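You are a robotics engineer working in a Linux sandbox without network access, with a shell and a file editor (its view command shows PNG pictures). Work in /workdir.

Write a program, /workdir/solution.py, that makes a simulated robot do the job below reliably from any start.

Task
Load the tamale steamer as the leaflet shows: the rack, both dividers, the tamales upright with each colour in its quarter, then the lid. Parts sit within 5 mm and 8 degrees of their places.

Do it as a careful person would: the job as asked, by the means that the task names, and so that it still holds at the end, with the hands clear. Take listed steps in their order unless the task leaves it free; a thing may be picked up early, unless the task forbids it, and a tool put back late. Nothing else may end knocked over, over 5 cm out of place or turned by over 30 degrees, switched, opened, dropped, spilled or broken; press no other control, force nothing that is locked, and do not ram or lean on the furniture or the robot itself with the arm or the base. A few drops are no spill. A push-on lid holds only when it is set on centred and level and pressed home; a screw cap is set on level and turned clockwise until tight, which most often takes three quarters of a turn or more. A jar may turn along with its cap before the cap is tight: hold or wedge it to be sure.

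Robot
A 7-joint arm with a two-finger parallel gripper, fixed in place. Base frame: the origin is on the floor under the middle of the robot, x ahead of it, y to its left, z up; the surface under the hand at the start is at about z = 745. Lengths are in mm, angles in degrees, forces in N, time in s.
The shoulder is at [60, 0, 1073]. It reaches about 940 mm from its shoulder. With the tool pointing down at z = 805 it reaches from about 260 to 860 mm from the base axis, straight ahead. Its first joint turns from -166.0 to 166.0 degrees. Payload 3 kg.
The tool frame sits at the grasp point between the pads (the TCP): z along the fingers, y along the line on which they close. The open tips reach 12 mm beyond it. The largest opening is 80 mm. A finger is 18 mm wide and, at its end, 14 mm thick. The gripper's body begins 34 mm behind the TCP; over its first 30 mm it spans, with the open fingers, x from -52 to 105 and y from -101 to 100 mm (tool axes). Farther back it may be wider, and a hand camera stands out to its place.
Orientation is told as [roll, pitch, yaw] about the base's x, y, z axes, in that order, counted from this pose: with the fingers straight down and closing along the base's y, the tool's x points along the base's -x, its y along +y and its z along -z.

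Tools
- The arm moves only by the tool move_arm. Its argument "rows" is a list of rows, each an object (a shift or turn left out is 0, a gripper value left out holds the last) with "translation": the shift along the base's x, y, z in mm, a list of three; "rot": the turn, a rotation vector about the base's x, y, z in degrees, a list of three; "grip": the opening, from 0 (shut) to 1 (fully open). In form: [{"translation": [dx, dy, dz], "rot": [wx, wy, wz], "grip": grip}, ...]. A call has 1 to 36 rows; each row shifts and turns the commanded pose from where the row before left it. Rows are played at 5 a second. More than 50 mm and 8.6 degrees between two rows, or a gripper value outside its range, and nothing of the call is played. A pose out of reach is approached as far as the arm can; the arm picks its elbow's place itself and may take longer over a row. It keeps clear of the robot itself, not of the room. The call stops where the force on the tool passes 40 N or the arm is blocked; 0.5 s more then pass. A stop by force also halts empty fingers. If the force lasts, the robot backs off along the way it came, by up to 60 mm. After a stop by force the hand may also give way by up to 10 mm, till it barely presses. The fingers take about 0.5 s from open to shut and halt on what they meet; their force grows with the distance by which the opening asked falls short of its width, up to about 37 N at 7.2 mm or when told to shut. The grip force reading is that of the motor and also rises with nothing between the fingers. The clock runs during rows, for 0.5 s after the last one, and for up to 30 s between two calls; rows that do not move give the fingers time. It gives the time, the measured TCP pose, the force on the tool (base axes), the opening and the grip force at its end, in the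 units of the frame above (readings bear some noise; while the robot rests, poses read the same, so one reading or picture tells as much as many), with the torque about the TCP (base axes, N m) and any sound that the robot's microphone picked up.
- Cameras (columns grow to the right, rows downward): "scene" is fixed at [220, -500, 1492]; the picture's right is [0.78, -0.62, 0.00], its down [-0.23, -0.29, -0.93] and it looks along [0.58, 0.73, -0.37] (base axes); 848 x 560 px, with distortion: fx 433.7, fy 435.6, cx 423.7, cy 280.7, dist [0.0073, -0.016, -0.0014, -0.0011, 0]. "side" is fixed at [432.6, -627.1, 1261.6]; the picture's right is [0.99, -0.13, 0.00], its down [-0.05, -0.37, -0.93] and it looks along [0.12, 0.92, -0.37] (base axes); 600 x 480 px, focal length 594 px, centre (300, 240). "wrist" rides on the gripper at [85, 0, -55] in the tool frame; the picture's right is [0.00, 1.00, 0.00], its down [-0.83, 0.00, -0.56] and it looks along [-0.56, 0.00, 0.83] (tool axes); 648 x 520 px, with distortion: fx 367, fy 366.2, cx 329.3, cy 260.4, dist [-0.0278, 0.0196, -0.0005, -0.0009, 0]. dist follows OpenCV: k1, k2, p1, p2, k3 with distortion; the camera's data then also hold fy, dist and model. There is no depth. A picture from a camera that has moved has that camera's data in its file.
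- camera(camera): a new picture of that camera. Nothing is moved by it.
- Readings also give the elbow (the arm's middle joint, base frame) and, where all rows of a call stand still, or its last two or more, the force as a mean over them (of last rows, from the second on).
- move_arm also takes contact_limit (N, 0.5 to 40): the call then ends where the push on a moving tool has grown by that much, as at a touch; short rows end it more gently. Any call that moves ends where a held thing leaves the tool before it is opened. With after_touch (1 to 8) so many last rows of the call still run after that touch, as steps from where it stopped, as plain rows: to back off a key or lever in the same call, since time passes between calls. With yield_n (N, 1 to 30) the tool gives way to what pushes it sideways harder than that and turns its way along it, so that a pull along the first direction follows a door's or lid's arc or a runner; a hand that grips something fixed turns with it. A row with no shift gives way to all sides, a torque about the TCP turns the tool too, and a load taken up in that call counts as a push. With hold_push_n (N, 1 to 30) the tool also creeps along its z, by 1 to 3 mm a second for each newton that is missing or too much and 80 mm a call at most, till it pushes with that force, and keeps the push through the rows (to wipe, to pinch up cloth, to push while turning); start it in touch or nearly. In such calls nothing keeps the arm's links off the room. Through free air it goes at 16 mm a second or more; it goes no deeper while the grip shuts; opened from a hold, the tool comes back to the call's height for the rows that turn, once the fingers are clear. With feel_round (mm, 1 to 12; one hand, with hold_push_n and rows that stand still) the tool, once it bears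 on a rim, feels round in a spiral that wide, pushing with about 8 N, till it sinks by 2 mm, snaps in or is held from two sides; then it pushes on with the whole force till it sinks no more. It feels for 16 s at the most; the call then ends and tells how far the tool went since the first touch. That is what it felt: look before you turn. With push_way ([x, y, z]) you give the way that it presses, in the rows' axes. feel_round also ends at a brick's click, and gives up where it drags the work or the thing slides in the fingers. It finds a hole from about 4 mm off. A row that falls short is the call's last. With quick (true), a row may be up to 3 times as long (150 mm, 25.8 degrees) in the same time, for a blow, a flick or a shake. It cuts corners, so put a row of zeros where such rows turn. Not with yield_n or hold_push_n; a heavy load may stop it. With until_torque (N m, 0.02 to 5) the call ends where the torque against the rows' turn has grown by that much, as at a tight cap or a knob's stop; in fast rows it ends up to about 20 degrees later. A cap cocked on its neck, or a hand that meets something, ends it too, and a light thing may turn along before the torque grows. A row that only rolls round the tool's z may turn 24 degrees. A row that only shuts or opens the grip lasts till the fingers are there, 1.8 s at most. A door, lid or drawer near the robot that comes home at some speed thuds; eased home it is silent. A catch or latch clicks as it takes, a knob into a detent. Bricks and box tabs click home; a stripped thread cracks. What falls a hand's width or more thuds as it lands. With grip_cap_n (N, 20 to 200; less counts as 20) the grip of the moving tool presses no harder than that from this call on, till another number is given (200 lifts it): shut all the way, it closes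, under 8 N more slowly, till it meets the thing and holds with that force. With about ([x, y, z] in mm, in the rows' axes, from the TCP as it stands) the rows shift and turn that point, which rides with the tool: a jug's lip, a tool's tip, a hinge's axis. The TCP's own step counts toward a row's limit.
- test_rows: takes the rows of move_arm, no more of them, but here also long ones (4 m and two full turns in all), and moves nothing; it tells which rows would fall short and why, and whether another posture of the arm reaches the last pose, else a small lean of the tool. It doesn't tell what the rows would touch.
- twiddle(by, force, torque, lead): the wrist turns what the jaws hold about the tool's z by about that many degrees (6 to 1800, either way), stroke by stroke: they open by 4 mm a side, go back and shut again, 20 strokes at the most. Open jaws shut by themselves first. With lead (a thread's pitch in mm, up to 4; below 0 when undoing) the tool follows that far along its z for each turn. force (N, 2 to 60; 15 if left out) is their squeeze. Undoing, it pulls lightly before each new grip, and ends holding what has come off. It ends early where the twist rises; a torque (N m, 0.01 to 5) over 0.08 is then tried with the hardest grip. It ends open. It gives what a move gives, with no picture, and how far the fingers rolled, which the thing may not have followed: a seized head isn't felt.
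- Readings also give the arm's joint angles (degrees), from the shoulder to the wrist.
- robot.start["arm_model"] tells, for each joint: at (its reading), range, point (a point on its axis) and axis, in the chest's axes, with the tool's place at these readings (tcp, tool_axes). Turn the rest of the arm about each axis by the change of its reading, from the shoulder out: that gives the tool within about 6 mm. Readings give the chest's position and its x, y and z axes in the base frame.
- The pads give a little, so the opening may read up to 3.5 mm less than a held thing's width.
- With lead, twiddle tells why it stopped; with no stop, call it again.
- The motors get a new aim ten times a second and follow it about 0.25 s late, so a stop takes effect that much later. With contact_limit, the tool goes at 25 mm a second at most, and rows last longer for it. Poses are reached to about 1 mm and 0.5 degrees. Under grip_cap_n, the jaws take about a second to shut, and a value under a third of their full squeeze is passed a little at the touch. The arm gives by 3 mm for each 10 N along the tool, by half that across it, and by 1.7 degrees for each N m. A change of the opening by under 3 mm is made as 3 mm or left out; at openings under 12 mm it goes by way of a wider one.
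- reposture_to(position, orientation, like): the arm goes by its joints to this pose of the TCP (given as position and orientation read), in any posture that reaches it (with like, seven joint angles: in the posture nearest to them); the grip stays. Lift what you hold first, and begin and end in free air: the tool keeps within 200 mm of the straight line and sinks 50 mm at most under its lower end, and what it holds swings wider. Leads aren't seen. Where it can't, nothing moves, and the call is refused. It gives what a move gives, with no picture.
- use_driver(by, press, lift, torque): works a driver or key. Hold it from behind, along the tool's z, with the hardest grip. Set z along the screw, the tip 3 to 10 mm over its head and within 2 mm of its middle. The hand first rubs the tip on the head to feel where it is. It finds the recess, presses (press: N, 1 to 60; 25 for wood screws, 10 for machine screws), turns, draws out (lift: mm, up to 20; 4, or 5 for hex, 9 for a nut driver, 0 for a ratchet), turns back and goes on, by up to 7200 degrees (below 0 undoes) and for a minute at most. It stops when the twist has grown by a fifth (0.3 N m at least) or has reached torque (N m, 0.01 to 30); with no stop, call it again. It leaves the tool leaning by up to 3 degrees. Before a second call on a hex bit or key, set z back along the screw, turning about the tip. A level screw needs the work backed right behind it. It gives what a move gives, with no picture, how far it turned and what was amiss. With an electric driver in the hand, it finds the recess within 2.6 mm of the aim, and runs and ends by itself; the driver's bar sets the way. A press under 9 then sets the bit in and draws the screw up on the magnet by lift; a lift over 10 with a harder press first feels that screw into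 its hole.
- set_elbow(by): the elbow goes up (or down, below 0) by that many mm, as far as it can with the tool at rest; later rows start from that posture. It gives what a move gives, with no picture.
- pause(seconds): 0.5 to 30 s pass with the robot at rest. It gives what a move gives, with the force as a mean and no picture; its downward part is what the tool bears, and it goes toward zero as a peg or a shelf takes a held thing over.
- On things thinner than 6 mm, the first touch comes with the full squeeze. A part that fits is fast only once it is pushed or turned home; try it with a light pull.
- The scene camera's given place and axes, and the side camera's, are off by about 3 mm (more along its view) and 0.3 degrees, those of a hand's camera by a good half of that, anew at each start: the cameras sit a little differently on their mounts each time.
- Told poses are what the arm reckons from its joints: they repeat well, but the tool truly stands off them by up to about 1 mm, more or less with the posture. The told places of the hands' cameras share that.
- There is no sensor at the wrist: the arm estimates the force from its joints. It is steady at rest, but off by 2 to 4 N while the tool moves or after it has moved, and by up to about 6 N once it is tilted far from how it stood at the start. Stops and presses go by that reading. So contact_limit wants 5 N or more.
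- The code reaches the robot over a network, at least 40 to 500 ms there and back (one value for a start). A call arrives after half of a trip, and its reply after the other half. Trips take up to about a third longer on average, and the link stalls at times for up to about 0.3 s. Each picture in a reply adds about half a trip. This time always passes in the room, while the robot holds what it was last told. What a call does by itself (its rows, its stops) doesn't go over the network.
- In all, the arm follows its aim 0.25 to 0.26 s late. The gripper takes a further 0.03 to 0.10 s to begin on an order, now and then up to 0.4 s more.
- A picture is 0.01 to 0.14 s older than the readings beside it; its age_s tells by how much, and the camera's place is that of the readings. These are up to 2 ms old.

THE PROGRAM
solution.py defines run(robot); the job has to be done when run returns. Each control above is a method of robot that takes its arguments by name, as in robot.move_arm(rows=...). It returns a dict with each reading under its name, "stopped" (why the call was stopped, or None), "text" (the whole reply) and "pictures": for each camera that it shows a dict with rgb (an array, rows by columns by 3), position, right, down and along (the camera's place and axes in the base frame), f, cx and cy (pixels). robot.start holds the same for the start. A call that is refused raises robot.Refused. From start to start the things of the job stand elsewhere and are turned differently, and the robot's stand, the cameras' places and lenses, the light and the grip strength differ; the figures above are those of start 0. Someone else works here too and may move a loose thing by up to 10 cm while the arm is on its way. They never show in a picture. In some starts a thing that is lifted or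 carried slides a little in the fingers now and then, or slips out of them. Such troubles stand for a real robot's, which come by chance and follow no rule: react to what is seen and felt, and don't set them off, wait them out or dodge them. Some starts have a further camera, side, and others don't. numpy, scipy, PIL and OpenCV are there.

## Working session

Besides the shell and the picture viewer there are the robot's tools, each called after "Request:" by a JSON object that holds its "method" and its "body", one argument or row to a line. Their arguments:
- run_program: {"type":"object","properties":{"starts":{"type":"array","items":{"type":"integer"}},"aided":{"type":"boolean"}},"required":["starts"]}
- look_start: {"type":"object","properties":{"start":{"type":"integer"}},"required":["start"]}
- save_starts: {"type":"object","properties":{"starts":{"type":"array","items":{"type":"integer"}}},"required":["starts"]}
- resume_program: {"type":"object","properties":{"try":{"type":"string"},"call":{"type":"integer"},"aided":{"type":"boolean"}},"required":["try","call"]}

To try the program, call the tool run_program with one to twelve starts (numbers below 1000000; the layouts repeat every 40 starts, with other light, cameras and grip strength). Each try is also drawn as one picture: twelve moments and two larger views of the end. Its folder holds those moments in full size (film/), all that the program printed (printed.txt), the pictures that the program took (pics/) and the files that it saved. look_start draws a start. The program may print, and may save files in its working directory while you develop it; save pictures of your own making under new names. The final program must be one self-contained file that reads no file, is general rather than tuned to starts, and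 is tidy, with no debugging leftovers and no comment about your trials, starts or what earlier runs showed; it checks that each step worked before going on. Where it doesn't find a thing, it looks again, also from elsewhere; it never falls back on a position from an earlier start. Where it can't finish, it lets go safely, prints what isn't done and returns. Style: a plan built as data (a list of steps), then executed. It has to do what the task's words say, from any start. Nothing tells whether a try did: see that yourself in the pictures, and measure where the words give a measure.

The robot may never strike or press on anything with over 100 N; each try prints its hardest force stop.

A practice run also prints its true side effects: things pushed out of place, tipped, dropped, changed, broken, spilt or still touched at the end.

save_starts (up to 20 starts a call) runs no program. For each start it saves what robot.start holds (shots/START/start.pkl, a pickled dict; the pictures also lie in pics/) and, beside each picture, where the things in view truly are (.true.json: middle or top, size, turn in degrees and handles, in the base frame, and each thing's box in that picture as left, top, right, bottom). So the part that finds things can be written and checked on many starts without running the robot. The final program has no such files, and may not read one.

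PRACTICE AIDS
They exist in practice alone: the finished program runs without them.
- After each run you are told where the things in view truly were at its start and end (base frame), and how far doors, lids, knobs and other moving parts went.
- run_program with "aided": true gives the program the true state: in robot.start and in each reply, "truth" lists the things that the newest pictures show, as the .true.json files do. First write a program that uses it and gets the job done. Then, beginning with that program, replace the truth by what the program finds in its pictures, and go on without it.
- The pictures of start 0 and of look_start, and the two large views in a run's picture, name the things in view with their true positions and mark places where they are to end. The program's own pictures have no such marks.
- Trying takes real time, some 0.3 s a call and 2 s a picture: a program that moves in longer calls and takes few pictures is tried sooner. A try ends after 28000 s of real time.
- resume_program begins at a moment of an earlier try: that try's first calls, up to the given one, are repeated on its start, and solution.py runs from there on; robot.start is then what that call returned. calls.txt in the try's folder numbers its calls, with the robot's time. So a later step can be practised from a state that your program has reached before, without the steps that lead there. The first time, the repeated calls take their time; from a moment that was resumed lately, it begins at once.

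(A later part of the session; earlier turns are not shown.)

```bash
cd /workdir; cat dev/src/45_things.py dev/src/50_arm.py
```

```text
# ---------------------------------------------------------------- the loose parts

@dataclass
class Grip:
    """A tool pose in the part's frame, and what taking the part like this is good for."""
    tool: Pose
    cost: float = 0.0
    use: str = "load"  # or "stand" or "lay", to set a tamale down for a better grip


def grip_at(place, spin, slant=0.0, roll=0.0):
    return Pose(place, about_z(spin) @ turn([roll, 0, 0]) @ turn([0, slant, 0]) @ DOWN)


class Part:
    """`pose` is None while it is not known; `seat` is the part's place in the pot's frame."""

    def __init__(self, name):
        self.name, self.pose, self.seat, self.loaded = name, None, None, False

    def outlook(self, tool):
        """The tool pose from above which the part shows well before it is gripped."""
        return tool


class Rack(Part):
    widths, opening = (18, 24), 42
    skin = np.r_[circle(RACK_RADIUS, 0, 24), circle(RACK_RADIUS, RACK_DECK, 24), circle(15, RACK_HEIGHT, 4)]

    def solids(self):
        return [drum(self.pose, RACK_RADIUS, RACK_DECK), Solid(self.pose, (-11, -11, 0), (11, 11, RACK_HEIGHT))]

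    def grips(self):
        yield [Grip(grip_at((RACK_HEIGHT + 3) * UP, spin)) for spin in range(0, 360, 90)]

    def refit(self, view, guess):
        pose = fit_rack(view, guess)
        return pose and pose @ Pose(R=about_z(90 * round(wrap(guess.yaw - pose.yaw) / 90)))

    def refit_held(self, view, guess, tool):
        return self.refit(view, guess)

    def find(self, views, near, reach):
        return find_rack(views, near, reach)


class Divider(Part):
    widths, opening = (0.6, 4), 22
    skin = box_skin((-DIVIDER_HALF, -1, 0), (DIVIDER_HALF, 1, DIVIDER_HEIGHT), 15)

    def __init__(self, name, holder, offsets):
        super().__init__(name)
        self.holder, self.offsets = Pose(holder), offsets

    def solids(self):
        return [Solid(self.pose, (-DIVIDER_HALF, -1, 0), (DIVIDER_HALF, 1, DIVIDER_HEIGHT))]

    def grips(self):
        def grips(slants, rolls):
            return [Grip(grip_at((side * offset, 0, DIVIDER_HEIGHT - 9 + 0.45 * abs(slant)), spin, slant, roll),
                         offset / 10 + abs(slant) / 3 + 2 * abs(roll))
                    for side in (1, -1) for offset in self.offsets for spin in (0, 180) for slant in slants for roll in rolls]
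        yield grips((0, 7, -7, 14, -14), (0,))
        yield grips((7, -7, 14, -14, 20, -20), (0, 1.5, -1.5, 3, -3))

    def outlook(self, tool):
        return Pose(self.pose((0, -45, DIVIDER_HEIGHT)) + 25 * tool.R[:, 0], tool.R)

    def refit(self, view, guess):
        return best_fit(divider_shape, [view], [guess], (2, 2, 0, 0, 0, 1), 0.3, blurs=(4, 2, 0.7))

    def refit_held(self, view, guess, tool):
        return guess

    def find(self, views, near, reach):
        return find_divider(views, near, (18, 18))


class Tamale(Part):
    widths, opening = (23, 40), 52
    skin = np.concatenate([circle(radius, height, 16) for height, radius in TAMALE_PROFILE])

    def __init__(self, colour):
        super().__init__(colour + " tamale")
        self.colour, self.shape = colour, tamale_shape(colour)

    def solids(self):
        return [Solid(self.pose, profile=TAMALE_PROFILE)]

    def grips(self, pose=None):
        pose = pose or self.pose
        if pose.tilt < 45:
            spins = range(0, 360, 15)
            yield [Grip(grip_at(TAMALE_HEIGHT * UP, spin)) for spin in spins]
            yield [Grip(grip_at(80 * UP, spin, side * slant), slant / 10, "stand")
                   for spin in spins for slant in (0, 15, 25, 35, 45) for side in (1, -1)]
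        else:
            upward = heading(pose.R[2])
            sides = ((upward, 1), (upward + 180, -1))
            yield [Grip(grip_at(78 * UP, spin, side * slant), slant / 10, "stand") for spin, side in sides for slant in (45, 55)]
            yield [Grip(grip_at(height * UP, spin, side * slant), abs(slant - 90) / 10 + abs(height - 50) / 10, "lay")
                   for spin, side in sides for slant in range(60, 136, 15) for height in (22, 36, 50, 64, 78)]

    def refit(self, view, guess):
        if self.loaded:
            cap = cap_shape(self.colour)
            pose = best_fit(cap, [view], [guess], (3, 3, 0, 0, 0, 0), 0.35)
            return pose if pose and agreement(cap, [view], pose, self.colour) > 0.7 else None
        if guess.tilt < 45:
            ray = guess(TAMALE_HEIGHT * UP) - view.camera.p
            guesses, spread = [guess.shifted(ray * step / ray[2]) for step in (0, 9, -9)], (2.5, 2.5, 1.5, 0, 0, 0)
        else:
            guesses, spread = [guess], (3, 3, 2, 2, 2, 3)
        pose = best_fit(self.shape, [view], guesses, spread, 0.3)
        return Pose(pose.p, swing(UP, pose.axis)) if pose and tamale_quality(view, self.colour, pose) > 0.5 else None

    def refit_held(self, view, guess, tool):
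        for scale in (1, 3):
            spread = (2 * scale, 0.6, 2 * scale, 0.6, 2.5 * scale, 0)
            pose = fit(self.shape, [view], guess, spread, (8, 4, 2, 0.7), tool.R)
            if tamale_quality(view, self.colour, pose) > 0.6:
                return pose
        return None


class Lid(Part):
    widths, opening = (24, 35), 52
    skin = np.r_[circle(LID_RADIUS, 0, 24), circle(KNOB_RADIUS, LID_HEIGHT, 6)]

    def solids(self):
        return [Solid(self.pose, profile=((0, LID_RADIUS), (9, LID_RADIUS), (22, 20))), drum(self.pose, KNOB_RADIUS, LID_HEIGHT)]

    def grips(self):
        for slants in ((0,), (10, -10, 20, -20, 30)):
            yield [Grip(grip_at(43 * UP, spin, slant), abs(slant) / 5) for spin in range(0, 360, 15) for slant in slants]

    def refit(self, view, guess):
        return best_fit(lid_shape, [view], [guess], (3, 3, 2, 1, 1, 0), 0.5)

    def refit_held(self, view, guess, tool):
        return best_fit(lid_shape, [view], [guess], (1.5, 0.7, 2, 1, 2, 0), 0.3, blurs=(8, 4, 2, 0.7), frame=tool.R)

    def find(self, views, near, reach):
        return find_lid(views, near, reach)


# ---------------------------------------------------------------- moving the arm

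TOUCH = 7.0  # N


class Setback(Exception):
    """Something went wrong that a fresh look and another try may cure."""


class Lost(Setback):
    """The held part has left the fingers."""


def rows_through(poses):
    return [{"translation": (b.p - a.p).tolist(), "rot": turn_of(b.R @ a.R.T).tolist()} for a, b in zip(poses, poses[1:])]


class Arm:
    def __init__(self, robot):
        self.robot = robot
        self.links = Links(np.add(robot.start["chest position"], robot.start["arm_model"]["point"][1]))
        self.held, self.in_hand, self.held_gap = None, None, 0.0
        self.read(robot.start)
        self.camera = self.pose.inverse @ View(robot.start["pictures"]["wrist"]).told
        self.mount = Pose()

    def read(self, reply):
        self.pose = Pose(reply["position"], Rotation.from_euler("xyz", reply["orientation"], degrees=True).as_matrix() @ DOWN)
        self.aim, self.gap = self.pose, reply["finger_gap"]
        if self.held and self.gap < 0.45 * self.held_gap:
            part, self.held = self.held, None
            raise Lost(f"the {part.name} slipped out of the fingers")

    @property
    def load(self):
        """Points on the held part, in the tool frame."""
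        return self.in_hand(self.held.skin) if self.held else np.zeros((0, 3))

    def play(self, poses, **options):
        """Moves through the poses; returns why it stopped early, or None."""
        rows = rows_through([self.aim] + poses)
        for first in range(0, len(rows), 36):
            reply = self.robot.move_arm(rows=rows[first:first + 36], **options)
            LOG.move(self, reply, poses[-1], options)  #DEV
            self.read(reply)
            if reply["stopped"]:
                return reply["stopped"]
        if poses and np.linalg.norm(poses[-1].p - self.pose.p) < 3:
            self.aim = self.pose.nudged(self.pose.change_to(poses[-1]) / 2)
        return None

    def follow(self, poses):
        """Moves through free air."""
        stopped = self.play(poses)
        if stopped or (poses and np.linalg.norm(self.pose.p - poses[-1].p) > 8):
            raise Setback(f"the arm did not get where it should ({stopped or 'out of reach'})")

    def move(self, goal, stride=30.0):
        self.follow(self.links.way(self.pose, goal, stride))

    def creep(self, goal):
        """Goes slowly to the goal and stops at a touch; tells whether it touched."""
        change = self.pose.change_to(goal)
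        count = int(np.linalg.norm(change) / 5) + 1
        return bool(self.play([self.pose.nudged(change * (i + 1) / count) for i in range(count)], contact_limit=TOUCH))

    def lower(self, goal, beyond=0.0, slack=2.0):
        """Lowers the tool to the goal, or till it touches from `slack` above to `beyond` under it."""
        touched = np.inf
        for _ in range(4):
            if not self.creep(goal.shifted(-beyond * UP)) or self.pose.p[2] < goal.p[2] + slack:
                return
            again, touched = abs(self.pose.p[2] - touched) < 4, self.pose.p[2]
            self.move(self.pose.shifted(8 * UP))
            if again:
                break
        raise Setback(f"something is in the way, {touched - goal.p[2]:.0f} mm above the goal")

    def grip(self, opening):
        still = {"translation": [0, 0, 0], "rot": [0, 0, 0], "grip": float(np.clip(opening / FULL_OPENING, 0, 1))}
        reply = self.robot.move_arm(rows=[still] * 2)
        LOG.move(self, reply, self.pose, {"grip": opening})  #DEV
        self.read(reply)

    def release(self, opening):
        self.held = None
        self.grip(opening)

    def reaches(self, poses):
        """Asks the robot whether it can go through these poses."""
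        sparse = [self.pose] + poses[::-1][::max(4, len(poses) // 30 + 1)][::-1]
        try:
            return "fall short" not in self.robot.test_rows(rows=rows_through(sparse))["text"]
        except self.robot.Refused:
            return False

    def view(self, hide_load=False):
        picture = self.robot.camera(camera="wrist")["pictures"]["wrist"]
        hidden = finger_outlines(self.gap) + ([self.load] if hide_load and self.held else [])
        return View(picture, [self.pose(corners) for corners in hidden], self.mount)

    def viewpoint(self, target, yaw, pitch, distance):
        """The tool pose from which the hand camera looks down at a target at this pitch."""
        upright = np.degrees(np.arcsin(self.camera.axis[2]))
        axes = about_z(yaw) @ turn([0, pitch - upright, 0]) @ DOWN
        return Pose(target - axes @ (distance * self.camera.axis + self.camera.p), axes)
```

```bash
cd /workdir; cat dev/src/60_job.py; cat dev/build.py dev/wrapper.py dev/dbg.py; ls dev/src
```

```text
# ---------------------------------------------------------------- the job

TABLE_HEIGHT = 745.0
DECK = POT_FLOOR + RACK_DECK
HOVER = 75.0  # the last look is taken from this far above a grip
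HEADROOM = 17.0  # between the pot's rim and whatever crosses the table
TRIES = 5


class Job:
    def __init__(self, robot):
        self.robot, self.arm = robot, Arm(robot)
        self.links = self.arm.links
        self.board = self.pot = self.leaflet = None
        self.rack, self.lid = Rack("rack"), Lid("lid")
        self.dividers = {"lower": Divider("lower divider", (-335, 75, 0), (0, 22, 44, 60)),
                         "upper": Divider("upper divider", (-335, 125, 0), (20, 32, 44, 60))}
        self.tamales = [Tamale(colour) for colour in ("green", "red", "pink", "yellow") for _ in range(2)]
        self.parts = [self.rack, *self.dividers.values(), *self.tamales, self.lid]

    # ------------------------------------------------------------ room to move

    def furnishings(self):
        """The fixed obstacles: the table, the board, the dividers' pegs and the leaflet."""
        solids = [Solid(self.board, (-900, -300, -200), (900, 700, -BOARD_THICK)),
                  Solid(self.board, (-BOARD_HALF[0], -BOARD_HALF[1], -50), (*BOARD_HALF, 0))]
        solids += [Solid(self.board @ divider.holder, (x - 6, -10, 0), (x + 6, 10, 22))
                   for divider in self.dividers.values() for x in (-52, 52)]
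        if self.leaflet:
            page = self.leaflet @ Pose(R=swing(UP, unit(np.array([0, LEAFLET_DEPTH, LEAFLET_HEIGHT]))))
            solids.append(Solid(page, (-LEAFLET_HALF, 0, -100), (LEAFLET_HALF, 200, np.hypot(LEAFLET_DEPTH, LEAFLET_HEIGHT))))
        return solids

    def obstacles(self):
        """All that the hand and its load must keep clear of outside the pot."""
        solids = self.furnishings()
        if self.pot:
            solids += [drum(self.pot, POT_OUTSIDE, POT_HEIGHT + 2), Solid(self.pot, (-34, -126, 0), (34, 126, 117))]
        for part in self.parts:
            if part.pose and part is not self.arm.held and (part is self.lid or not part.loaded):
                solids += part.solids()
        return solids

    def crowding(self, tool, gap, solids, load=np.zeros((0, 3)), least=2.5):
        """A cost that grows as the hand comes near things and is infinite where it would touch them."""
        clear = self.links.clearances(tool, gap, solids, load)
        return np.inf if clear.min() < least else (np.maximum(14 - clear, 0) ** 2).sum() / 15

    def effort(self, tool):
        """The cost of a pose that the tool must also be able to rise from."""
        return (max(self.links.strain(tool), self.links.strain(tool.shifted(30 * UP)))
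                + abs(self.links.twist(tool) - self.links.twist(self.arm.pose)) / 200)

    def route(self, goal):
        """Up, across above everything, and down to the goal."""
        start, load, solids = self.arm.pose, self.arm.load, self.obstacles()
        underside = np.r_[PALM, finger_skin(self.arm.gap), load]
        samples = self.links.way(start, goal, 90, 24) + [start]
        height = self.board.p[2] + POT_HEIGHT + HEADROOM + max(-(underside @ pose.R[2]).min() for pose in samples)
        for extra in range(0, 151, 25):
            first, last = (self.links.pulled_in(pose.shifted(max(0, height + extra - pose.p[2]) * UP)) for pose in (start, goal))
            if all(self.links.clearances(pose, self.arm.gap, solids, load).min() > 12 for pose in self.links.way(first, last, 45, 16)):
                break
        stride = 32 if self.arm.held else 45
        return self.links.way(start, first, 24) + self.links.way(first, last, stride) + self.links.way(last, goal, 18)

    def travel(self, goal):
        self.arm.follow(self.route(goal))

    def best(self, options):
        """The cheapest (cost, tool pose, ...) option that the robot says it can reach, or None."""
        for option in sorted((o for o in options if np.isfinite(o[0])), key=lambda o: o[0])[:6]:
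            if self.arm.reaches(self.route(option[1])):
                return option
        return None

    # ------------------------------------------------------------ looking

    def look_at(self, target, distance, pitch=87.0, yaw=None, choice=(0, 180, 45, -45, 135, 90, -90)):
        """A picture of a place by the hand camera, from the nearest viewpoint that is free and in reach."""
        yaw = heading(target - self.links.shoulder) if yaw is None else yaw
        solids, options = self.obstacles(), []
        for (rank, extra), flatter in itertools.product(enumerate(choice), (0, 12, 24)):
            tool = self.arm.viewpoint(target, yaw + extra, pitch - flatter, distance)
            cost = self.links.strain(tool) + rank + flatter / 2
            options.append((cost + self.crowding(tool, FULL_OPENING, solids, self.arm.load, 15), tool))
        option = self.best(options)
        if not option:
            raise Setback("there is no free viewpoint")
        self.travel(option[1])
        if not self.arm.held and self.arm.gap < FULL_OPENING - 5:
            self.arm.grip(FULL_OPENING)
        return self.arm.view()

    def note_tamales(self, view):
        """Updates the places of the loose tamales that a picture shows."""
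        for colour in ("green", "red", "pink", "yellow"):
            loose = [t for t in self.tamales if t.colour == colour and not t.loaded and t is not self.arm.held]
            seen = find_tamales(view, colour, self.board, self.pot) if loose else []
            while loose and seen:
                distance, tamale, pose = min(((apart(middle_of(t.pose), middle_of(p)) if t.pose else 25, t, p)
                                              for t in loose for p in seen), key=lambda pair: pair[0])
                if distance > 140:
                    break
                tamale.pose = pose
                loose.remove(tamale)
                seen.remove(pose)

    def note_all(self, views):
        """Looks in the pictures for all that is not yet known."""
        self.pot = self.pot or find_pot(views, self.board, (380, 190))
        self.leaflet = self.leaflet or find_leaflet(views, self.board)
        for part in (self.rack, self.lid):
            part.pose = part.pose or part.find(views, self.board, (520, 240))
        for divider in self.dividers.values():
            divider.pose = divider.pose or divider.find(views, self.board @ divider.holder, None)
        for view in views if self.pot else []:
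            self.note_tamales(view)

    def missing(self):
        return [name for name, pose in [("pot", self.pot)] + [(p.name, p.pose) for p in self.parts] if not pose]

    def locate_board(self):
        """Finds the board in the first pictures, or else in pictures from above."""
        pictures = self.robot.start["pictures"]
        views = [View(pictures["scene"]), View(pictures["wrist"], [self.arm.pose(c) for c in finger_outlines(self.arm.gap)])]
        for azimuth in (0, 45, -45, None):
            self.board = find_board(views, TABLE_HEIGHT + BOARD_THICK)
            if self.board:
                return
            if azimuth is not None:
                self.arm.move(self.arm.viewpoint(550 * direction(azimuth) + TABLE_HEIGHT * UP, azimuth, 75, 470))
                views.append(self.arm.view())
        raise Setback("the board is not in sight")

    def survey(self):
        """Looks over the table, from more places as long as something is missing."""
        rounds = [[(-280, 10), (0, 10), (280, 10)], [(150, 130), (-150, 130), (-150, -130), (150, -130)],
                  [(420, -100), (420, 150), (0, 220), (-420, 150), (-420, -100)]]
        if self.board.inverse(self.arm.pose.p)[0] > 0:
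            rounds[0].reverse()
        for places in rounds:
            self.note_all([self.look_at(self.board((u, v, 0)), 460, yaw=self.board.yaw + 90) for u, v in places])
            LOG.world(self)  #DEV
            if not self.missing():
                return
        raise Setback("not in sight: " + ", ".join(self.missing()))

    def relocate(self, part):
        """Finds a part again that is not where it was, first near that place."""
        last, part.pose, part.loaded = part.pose, None, False
        if last:
            view = self.look_at(np.r_[last.p[:2], self.board.p[2]], 400)
            self.note_all([view])
        if not part.pose:
            self.survey()

    def calibrate(self):
        """Measures how the hand camera sits, from three sides of the rack."""
        views, racks = [], []
        for distance, pitch, extra in ((330, 87, 0), (250, 56, -50), (250, 56, 130)):
            deck = self.rack.pose(RACK_DECK * UP)
            view = self.look_at(deck, distance, pitch, heading(deck - self.links.shoulder) + extra, (0, 25, -25, 50))
            pose = self.rack.refit(view, self.rack.pose)
            if not pose:
                self.relocate(self.rack)
                raise Setback("the rack was not where it had been")
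            self.rack.pose = pose
            views.append(view)
            racks.append(pose)
        mount, misfit = calibrate(views, racks)
        LOG.say("mount", mount.p, turn_of(mount.R), misfit)  #DEV
        if misfit > 1.5:
            raise Setback("the views of the rack disagree")
        self.arm.mount = mount

    def shift_pot(self, pose):
        """Takes a new pose for the pot, and for all that is in it."""
        for part in self.parts:
            if part.loaded and part.pose:
                part.pose = pose @ self.pot.inverse @ part.pose
        self.pot = pose

    def track_pot(self, view):
        """Refines the pot's place in a picture; tells whether it is still there."""
        pose = best_fit(pot_shape, [view], [self.pot], (2, 2, 0, 0, 0, 0), 0.3, blurs=(2, 0.7))
        LOG.pot(self, view, pose)  #DEV
        if pose and apart(pose.p, self.pot.p) < 4:
            self.shift_pot(pose)
            return True
        return False

    def measure_pot(self):
        """Takes the pot's place and turn from straight above; returns the picture."""
        for distance, reach in ((240, 12), (240, 120), (330, 160), (240, 12)):
            view = self.look_at(self.pot(POT_HEIGHT * UP), distance)
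            pose = find_pot([view], self.pot, (reach, reach))
            if pose:
                near = apart(pose.p, self.pot.p) < 20
                self.shift_pot(pose)
                LOG.pot(self, view, pose)  #DEV
                if near:
                    return view
        self.pot = None
        self.survey()
        raise Setback("the pot was not where it had been")

    # ------------------------------------------------------------ taking and setting down

    def grip_options(self, part, grips, pose):
        solids = self.pot_obstacles(part) + part.solids() if part.loaded else self.obstacles()
        options = []
        for grip in grips:
            tool = pose @ grip.tool
            cost = grip.cost + self.effort(tool)
            if np.isfinite(cost):
                cost += self.crowding(tool, part.opening, solids)
            options.append((cost, tool, grip))
        return options

    def choose_grip(self, part):
        for grips in part.grips():
            option = self.best(self.grip_options(part, grips, part.pose))
            if option:
                LOG.say("grip", part.name, option[2].use, option[0], option[2].tool.p, self.links.stretch(option[1]), self.links.twist(option[1]))  #DEV
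                return option[2]
        raise Setback(f"the {part.name} cannot be reached")

    def approach(self, part):
        """Hovers over a part till it is seen where it is expected; returns the grip to take."""
        for _ in range(TRIES):
            if not part.pose:
                self.survey()
            grip = self.choose_grip(part)
            self.travel(self.links.pulled_in(part.outlook(part.pose @ grip.tool).shifted(HOVER * UP)))
            if self.arm.gap < FULL_OPENING - 5:
                self.arm.grip(FULL_OPENING)
            view = self.arm.view()
            expected, pose = part.pose, part.refit(view, part.pose)
            LOG.part("hover", part, view, pose)  #DEV
            if not pose:
                self.relocate(part)
                continue
            self.note_tamales(view)
            part.pose = pose
            if apart(pose.p, expected.p) < 15 and np.isfinite(self.grip_options(part, [grip], pose)[0][0]):
                return grip
        raise Setback(f"the {part.name} was not found in its place")

    def take(self, part):
        """Picks a part up; returns what the grip is good for."""
        arm, grip = self.arm, self.approach(part)
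        tool = part.pose @ grip.tool
        arm.grip(part.opening)
        arm.move(tool.shifted(35 * UP), 20)
        arm.lower(tool)
        arm.grip(0)
        if not part.widths[0] < arm.gap < part.widths[1]:
            arm.grip(part.opening)
            raise Setback(f"the fingers missed the {part.name}")
        arm.held, arm.held_gap, arm.in_hand = part, arm.gap, grip.tool.inverse
        part.loaded = False
        arm.move(arm.pose.shifted(30 * UP), 8)
        return grip.use

    def check_hold(self, view):
        """Measures how the held part sits in the fingers."""
        arm = self.arm
        pose = arm.held.refit_held(view, arm.pose @ arm.in_hand, arm.pose)
        LOG.part("held", arm.held, view, pose, arm)  #DEV
        if not pose:
            raise Setback(f"the {arm.held.name} is not seen in the fingers")
        arm.in_hand = arm.pose.inverse @ pose

    def let_go(self, opening, rise=45.0):
        arm = self.arm
        arm.held.pose = arm.pose @ arm.in_hand
        arm.release(opening)
        arm.move(self.links.pulled_in(arm.pose.shifted(rise * UP)), 8)

    def free_spots(self):
        """Places on the board with the most room round them."""
        spots = self.board(lattice(range(-375, 376, 25), range(-100, 101, 25), [0]))
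        room = np.min([solid.distance(spots + 15 * UP) for solid in self.obstacles()[2:]], axis=0)
        cost = -np.minimum(room, 110) + 0.15 * abs(apart(spots, self.links.shoulder) - 570) + 0.03 * apart(spots, self.arm.pose.p)
        chosen = []
        for index in np.argsort(cost):
            if room[index] > 35 and len(chosen) < 8 and all(apart(spots[index], other) > 60 for other in chosen):
                chosen.append(spots[index])
        return chosen

    def set_aside(self, tamale, use):
        """Stands the held tamale on a free spot, or lays it there so that it can be stood up next."""
        arm, solids, options = self.arm, self.obstacles(), []
        now = arm.pose @ arm.in_hand
        for (rank, spot), yaw in itertools.product(enumerate(self.free_spots()), range(0, 360, 20)):
            if use == "lay":
                pose, cost = lying(spot + 19 * UP, yaw), rank / 2
                cost += min(self.effort(pose @ g.tool) + self.crowding(pose @ g.tool, tamale.opening, solids)
                            for g in next(tamale.grips(pose)))
                pose.R = about_z(yaw - heading(now.axis)) @ swing(now.axis, unit(now.axis * (1, 1, 0))) @ now.R
            else:
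                pose, cost = Pose(spot, about_z(yaw)), rank / 2
            tool = pose @ arm.in_hand.inverse
            cost += self.effort(tool)
            if np.isfinite(cost):
                cost += self.crowding(tool.shifted(4 * UP), tamale.opening, solids, arm.load)
            options.append((cost, tool, pose))
        option = self.best(options)
        if not option:
            raise Setback("there is no free spot to set the tamale on")
        self.travel(option[1].shifted(30 * UP))
        self.check_hold(arm.view())
        tool = option[2] @ arm.in_hand.inverse
        arm.move(tool.shifted(20 * UP), 10)
        arm.lower(tool, beyond=8, slack=8)
        self.let_go(tamale.opening + 8, 60)
        tamale.pose = Pose(option[2].p, swing(UP, option[2].axis))

    def fetch(self, part):
        """Gets a part into the hand in a grip that can load it."""
        for _ in range(4):
            use = self.take(part)
            if use == "load":
                return
            self.set_aside(part, use)
        raise Setback(f"the {part.name} could not be taken upright")

    # ------------------------------------------------------------ loading

    def pot_obstacles(self, but=None):
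        """All that the hand and its load must keep clear of when they work in the pot."""
        solids = self.furnishings()[6:] + [drum(self.pot, POT_INSIDE - 1, POT_HEIGHT, hollow=True)]
        return solids + [s for t in self.tamales if t.loaded and t is not but for s in t.solids()]

    def hover_over_pot(self, tool):
        """Carries the held part to just above the rim over a tool pose, and takes a picture."""
        lowest = tool(self.arm.load)[:, 2].min()
        self.travel(tool.shifted((self.pot.p[2] + POT_HEIGHT + HEADROOM - lowest) * UP))
        return self.arm.view()

    def seat_options(self, seats, gap, load=np.zeros((0, 3))):
        solids, options = self.pot_obstacles(), []
        for seat in seats:
            tool = self.pot @ seat @ self.arm.in_hand.inverse
            cost = self.effort(tool)
            options.append((cost + self.crowding(tool, gap, solids, load, -3) if np.isfinite(cost) else cost, tool, seat))
        return options

    def choose_seat(self, seats, gap, **keywords):
        option = self.best(self.seat_options(seats, gap, **keywords))
        if not option:
            raise Setback(f"the {self.arm.held.name} cannot be brought to its place")
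        return option

    def load_rack(self):
        arm, rack = self.arm, self.rack
        self.measure_pot()
        self.fetch(rack)
        _, tool, seat = self.choose_seat([Pose((POT_FLOOR + 24) * UP, about_z(yaw)) for yaw in range(0, 360, 90)], 30)
        view = self.hover_over_pot(tool)
        self.check_hold(view)
        LOG.pot(self, view, self.pot)  #DEV
        tool = self.pot @ seat @ arm.in_hand.inverse
        tool.p[2] += self.pot.p[2] + POT_HEIGHT + 2.5 - tool(PALM)[:, 2].min()
        arm.move(Pose(np.r_[tool.p[:2], arm.pose.p[2]], tool.R), 10)
        arm.lower(tool, slack=4)
        self.let_go(34)
        rack.pose, rack.loaded = self.pot @ Pose(POT_FLOOR * UP, seat.R), True
        self.check_rack()

    def check_rack(self):
        view = self.measure_pot()
        pose = self.rack.refit(view, self.rack.pose)
        LOG.part("check", self.rack, view, pose)  #DEV
        if not pose or pose.tilt > 3 or abs(self.pot.inverse(pose.p)[2] - POT_FLOOR) > 4:
            raise Setback("the rack does not stand on the pot's floor")
        self.rack.pose = pose

    def load_divider(self, which, yaw):
        arm, divider = self.arm, self.dividers[which]
        self.fetch(divider)
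        _, tool, seat = self.choose_seat([Pose(DECK * UP, about_z(yaw + extra)) for extra in (0, 180)], 12)
        view = self.hover_over_pot(tool)
        if not self.track_pot(view):
            raise Setback("the pot is not where it was")
        rack = self.rack.refit(view, self.rack.pose)
        LOG.part("slot", self.rack, view, rack)  #DEV
        self.rack.pose = rack or self.rack.pose
        ideal = self.pot @ seat
        askew = wrap(self.rack.pose.yaw - ideal.yaw, 90)
        slot = Pose(np.r_[self.rack.pose.p[:2], ideal.p[2]], about_z(askew - np.clip(askew, -1.5, 1.5)) @ ideal.R)
        centred = ideal @ Pose((ideal.inverse(slot.p)[0], 0, 0))
        tool = slot @ arm.in_hand.inverse
        above = tool.shifted((arm.pose.p[2] - tool.p[2]) * UP)
        arm.move(above, 10)
        arm.lower(tool.shifted(30 * UP))
        arm.lower(centred @ arm.in_hand.inverse, beyond=7, slack=18)
        self.let_go(16)
        divider.pose, divider.loaded = centred, True
        view = self.measure_pot()
        pose = divider.refit(view, centred)
        LOG.part("check", divider, view, pose)  #DEV
        self.rack.pose = self.rack.refit(view, self.rack.pose) or self.rack.pose
        LOG.part("check", self.rack, view, self.rack.pose)  #DEV

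    def tamale_seat(self, place, spins):
        """The turn and the slight lean at which the fingers have most room beside the neighbours."""
        arm, solids, options = self.arm, self.pot_obstacles(), []
        leans = [np.zeros(3)] + [size * direction(way) for size in (1.3, 2.6) for way in range(0, 360, 45)]
        walls = [s for d in self.dividers.values() if d.loaded for s in d.solids()]
        fingers = finger_skin(TAMALE_RELEASE)
        for spin, lean in itertools.product(spins, leans):
            seat = Pose((*place, DECK), turn(lean) @ about_z(spin))
            tool = self.pot @ seat @ arm.in_hand.inverse
            hand, load = tool(fingers), tool(arm.load)
            room = min([s.distance(hand).min() for s in solids] + [s.distance(load).min() + 1 for s in solids + walls])
            options.append((3 * (0.5 * np.linalg.norm(lean) - min(room, 4.5)), tool, seat, room))
        options = [(cost + self.effort(tool), tool, seat, room) for cost, tool, seat, room in sorted(options, key=lambda o: o[0])[:200]]
        option = self.best(options)
        if not option:
            raise Setback("the tamale cannot be brought to its place")
        LOG.say("seat", option[2].yaw, option[2].tilt, "room", option[3], "twist", self.links.twist(option[1]))  #DEV
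        return option[1:3]

    def load_tamale(self, colour, place):
        arm = self.arm
        loose = [t for t in self.tamales if t.colour == colour and not t.loaded]
        if any(not t.pose for t in loose):
            self.survey()
        tamale = min(loose, key=lambda t: t.pose.tilt + apart(t.pose.p, self.links.shoulder) / 100)
        self.fetch(tamale)
        tool, seat = self.tamale_seat(place, range(0, 360, 6))
        view = self.hover_over_pot(tool)
        self.check_hold(view)
        if not self.track_pot(view):
            raise Setback("the pot is not where it was")
        tool, seat = self.tamale_seat(place, seat.yaw + np.arange(-9, 10, 3))
        above = tool.shifted((TAMALE_HEIGHT + 8) * UP)
        arm.move(above, 10)
        arm.lower(tool, beyond=6, slack=6)
        self.let_go(TAMALE_RELEASE, 25)
        tamale.seat = Pose((*place, DECK))
        tamale.pose, tamale.loaded = self.pot @ tamale.seat, True
        arm.move(arm.pose.shifted(95 * UP))
        arm.grip(FULL_OPENING)
        view = arm.view()
        self.track_pot(view)
        for other in self.tamales:
            if other.loaded and apart(other.pose.p, tamale.pose.p) < 60:
                pose = other.refit(view, other.pose)
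                LOG.part("check", other, view, pose)  #DEV
                other.pose = pose or other.pose

    def load_lid(self):
        arm, lid = self.arm, self.lid
        self.measure_pot()
        self.fetch(lid)
        _, tool, seat = self.choose_seat([Pose((POT_HEIGHT - 7.5) * UP, about_z(yaw)) for yaw in range(0, 360, 30)], 50)
        view = self.hover_over_pot(tool)
        self.check_hold(view)
        LOG.pot(self, view, self.pot)  #DEV
        tool = self.pot @ seat @ arm.in_hand.inverse
        arm.move(tool.shifted(14 * UP), 8)
        arm.lower(tool, beyond=6, slack=3)
        self.let_go(lid.opening)
        lid.pose, lid.loaded = self.pot @ seat, True
        view = self.look_at(lid.pose.p, 260)
        LOG.part("check", lid, view, lid.refit(view, lid.pose))  #DEV

    def regain(self):
        """After a setback: lifts the hand clear."""
        arm = self.arm
        arm.move(self.links.pulled_in(arm.pose.shifted(40 * UP)), 10)
        if arm.held:
            tool = arm.held.pose @ arm.in_hand.inverse
            self.travel(tool.shifted(45 * UP))
            arm.lower(tool, beyond=8, slack=18)
            self.let_go(arm.held.opening)


TAMALE_RELEASE = 35.0

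# The leaflet's steps. Places are in the pot's frame: y runs to the far handle, x to the right.
PLAN = [
    ("find the board", Job.locate_board),
    ("find the parts", Job.survey),
    ("check the hand camera", Job.calibrate),
    ("put the rack in", Job.load_rack),
    ("put the lower divider in", Job.load_divider, "lower", 0),
    ("put the upper divider in", Job.load_divider, "upper", 90),
    ("stand the first green tamale in", Job.load_tamale, "green", (55, 24)),
    ("stand the second green tamale in", Job.load_tamale, "green", (24, 55)),
    ("stand the first red tamale in", Job.load_tamale, "red", (-24, 55)),
    ("stand the second red tamale in", Job.load_tamale, "red", (-55, 24)),
    ("stand the first pink tamale in", Job.load_tamale, "pink", (-55, -24)),
    ("stand the second pink tamale in", Job.load_tamale, "pink", (-24, -55)),
    ("stand the first yellow tamale in", Job.load_tamale, "yellow", (24, -55)),
    ("stand the second yellow tamale in", Job.load_tamale, "yellow", (55, -24)),
    ("put the lid on", Job.load_lid),
]


def run(robot):
    job = Job(robot)
    LOG.job = job  #DEV
    for title, action, *arguments in PLAN:
        LOG.say("==", title)  #DEV
        for _ in range(3):
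            try:
                action(job, *arguments)
                break
            except Setback as trouble:
                print(f"{title}: {trouble}")
                LOG.say("SETBACK", trouble)  #DEV
                if isinstance(trouble, Lost):  #DEV
                    job.arm.view(); job.look_at(np.r_[job.arm.pose.p[:2], 754], 400); return  #DEV
                job.regain()
        else:
            return
import glob,sys
_src=''.join(open(f).read() for f in sorted(glob.glob('/workdir/dev/src/*.py')))
_dev=_src+'\nfrom devlog import LOG\n'
import os
if not os.path.exists('/workdir/dev/main.py') or open('/workdir/dev/main.py').read()!=_dev: open('/workdir/dev/main.py','w').write(_dev)
open('/workdir/dev/final.py','w').write(''.join(l for l in _src.splitlines(True) if not l.rstrip().endswith('#DEV')))
import sys; sys.path.insert(0,'/workdir/dev')
import main, devlog, time
def run(robot):
    t=time.time(); c=time.process_time()
    try: main.run(devlog.Rec(robot))
    finally: devlog.LOG.say('end real',time.time()-t,'cpu',time.process_time()-c)
import sys,json,glob,pickle,numpy as np,cv2
sys.path.insert(0,'/workdir/dev')
exec(open('/workdir/dev/build.py').read())
from main import *
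from cam import stack,grid
def pic(f):
    f=f.replace('.png','').replace('.json','')
    d=json.load(open(f+'.json')); d['rgb']=cv2.imread(f+'.png')[:,:,::-1].copy(); return d
def save(f,rgb): cv2.imwrite(f,np.ascontiguousarray(np.clip(rgb,0,255).astype(np.uint8)[:,:,::-1]))
def warp(v,o,ex,ey,xr,yr,res):
    X,Y=np.meshgrid(np.arange(*xr,res),np.arange(*yr,res))
    uv=v.project(np.array(o)+X[...,None]*np.array(ex)+Y[...,None]*np.array(ey)).astype(np.float32)
    return cv2.remap(v.rgb,uv[...,0],uv[...,1],cv2.INTER_CUBIC)
def draw(v,items,sc=2,crop=False,gain=1.0):
    im=cv2.resize(np.clip(v.rgb*gain,0,255).astype(np.uint8),None,fx=sc,fy=sc,interpolation=cv2.INTER_CUBIC); U=[]
    for shape,pose in items:
        for f in shape(pose.inverse(v.camera.p)):
            uv=(v.project(pose(f.points))+.5)*sc-.5; U.append(uv)
            c=(0,255,0) if isinstance(f,Lines) else (255,0,255) if f.weight>0 else (0,255,255)
            for u in uv: cv2.circle(im,(int(round(u[0]*8)),int(round(u[1]*8))),8,c,-1,cv2.LINE_AA,3)
    if crop and U:
        U=np.concatenate(U); a=np.maximum(U.min(0)-25,0).astype(int); b=(U.max(0)+25).astype(int); im=im[a[1]:b[1],a[0]:b[0]]
    return im
def mosaic(ims,n): return stack([stack(ims[i:i+n]) for i in range(0,len(ims),n)],0)
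def dataset(run):
    L=json.load(open(run+'/log.json')); F=[f for f in sorted(glob.glob(run+'/pics/*.png')) if '/000_' not in f]
    assert len(L)==len(F),(len(L),len(F))
    for l,f in zip(L,F): l['file']=f
    return L
_cz=np.array([-0.563,0,0.8264]); CAMT=Pose([85,0,-55],np.c_[[0,1,0],np.cross(_cz,[0,1,0]),_cz])
def wview(f,gap=80,mount=Pose()):
    p=pic(f)
    if 'wrist' not in f: return View(p)
    v=View(p); tool=v.told@CAMT.inverse
    v=View(p,[tool(b) for b in finger_outlines(gap)],mount); v.tool=tool; return v
def tpose(t):
    return Pose(np.array(t['centre'])-UP*t['size'][2]/2,about_z(t['yaw']))
def tget(L,n):
    return [t for t in L if n in t['name']]
np.set_printoptions(precision=2,suppress=True,linewidth=200)
def mount(s):
    M=pickle.load(open('/workdir/dev/mounts.pkl','rb')); return Pose(*M[s])
def rpics(run):
    run=run if run.startswith('/') else '/workdir/runs/'+run
    P=pickle.load(open(run+'/pics.pkl','rb')); F=[f for f in sorted(glob.glob(run+'/pics/*.png')) if '/000_' not in f]
    for p,f in zip(P,F): p['file']=f
    return {p['n']:p for p in P[:len(F)]}
def rview(p): return wview(p['file'],p['gap'],Pose(*p['mount']))
def shape_of(name):
    w=name.split()
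    return {'rack':rack_shape,'pot':pot_shape,'lid':lid_shape,'divider':divider_shape}.get(w[-1]) or tamale_shape(w[0])
def show(items,out='/workdir/dev/m1.png',n=2,sc=1.2,marks=True):
    ims=[]
    for run,k in items:
        p=rpics(run)[k]; v=rview(p)
        it=[(shape_of(f['name']),Pose(*(f['pose'] or f['guess']))) for f in p.get('fits',[]) if (f['pose'] or f['guess'])] if marks else []
        im=draw(v,it,sc); cv2.putText(im,f'{run} {k}',(5,18),0,0.55,(255,255,0),2); ims.append(im)
    while len(ims)%n: ims.append(ims[0]*0)
    save(out,mosaic(ims,n))
10_geometry.py
20_vision.py
30_parts.py
35_find.py
40_hand.py
45_things.py
50_arm.py
60_job.py
```

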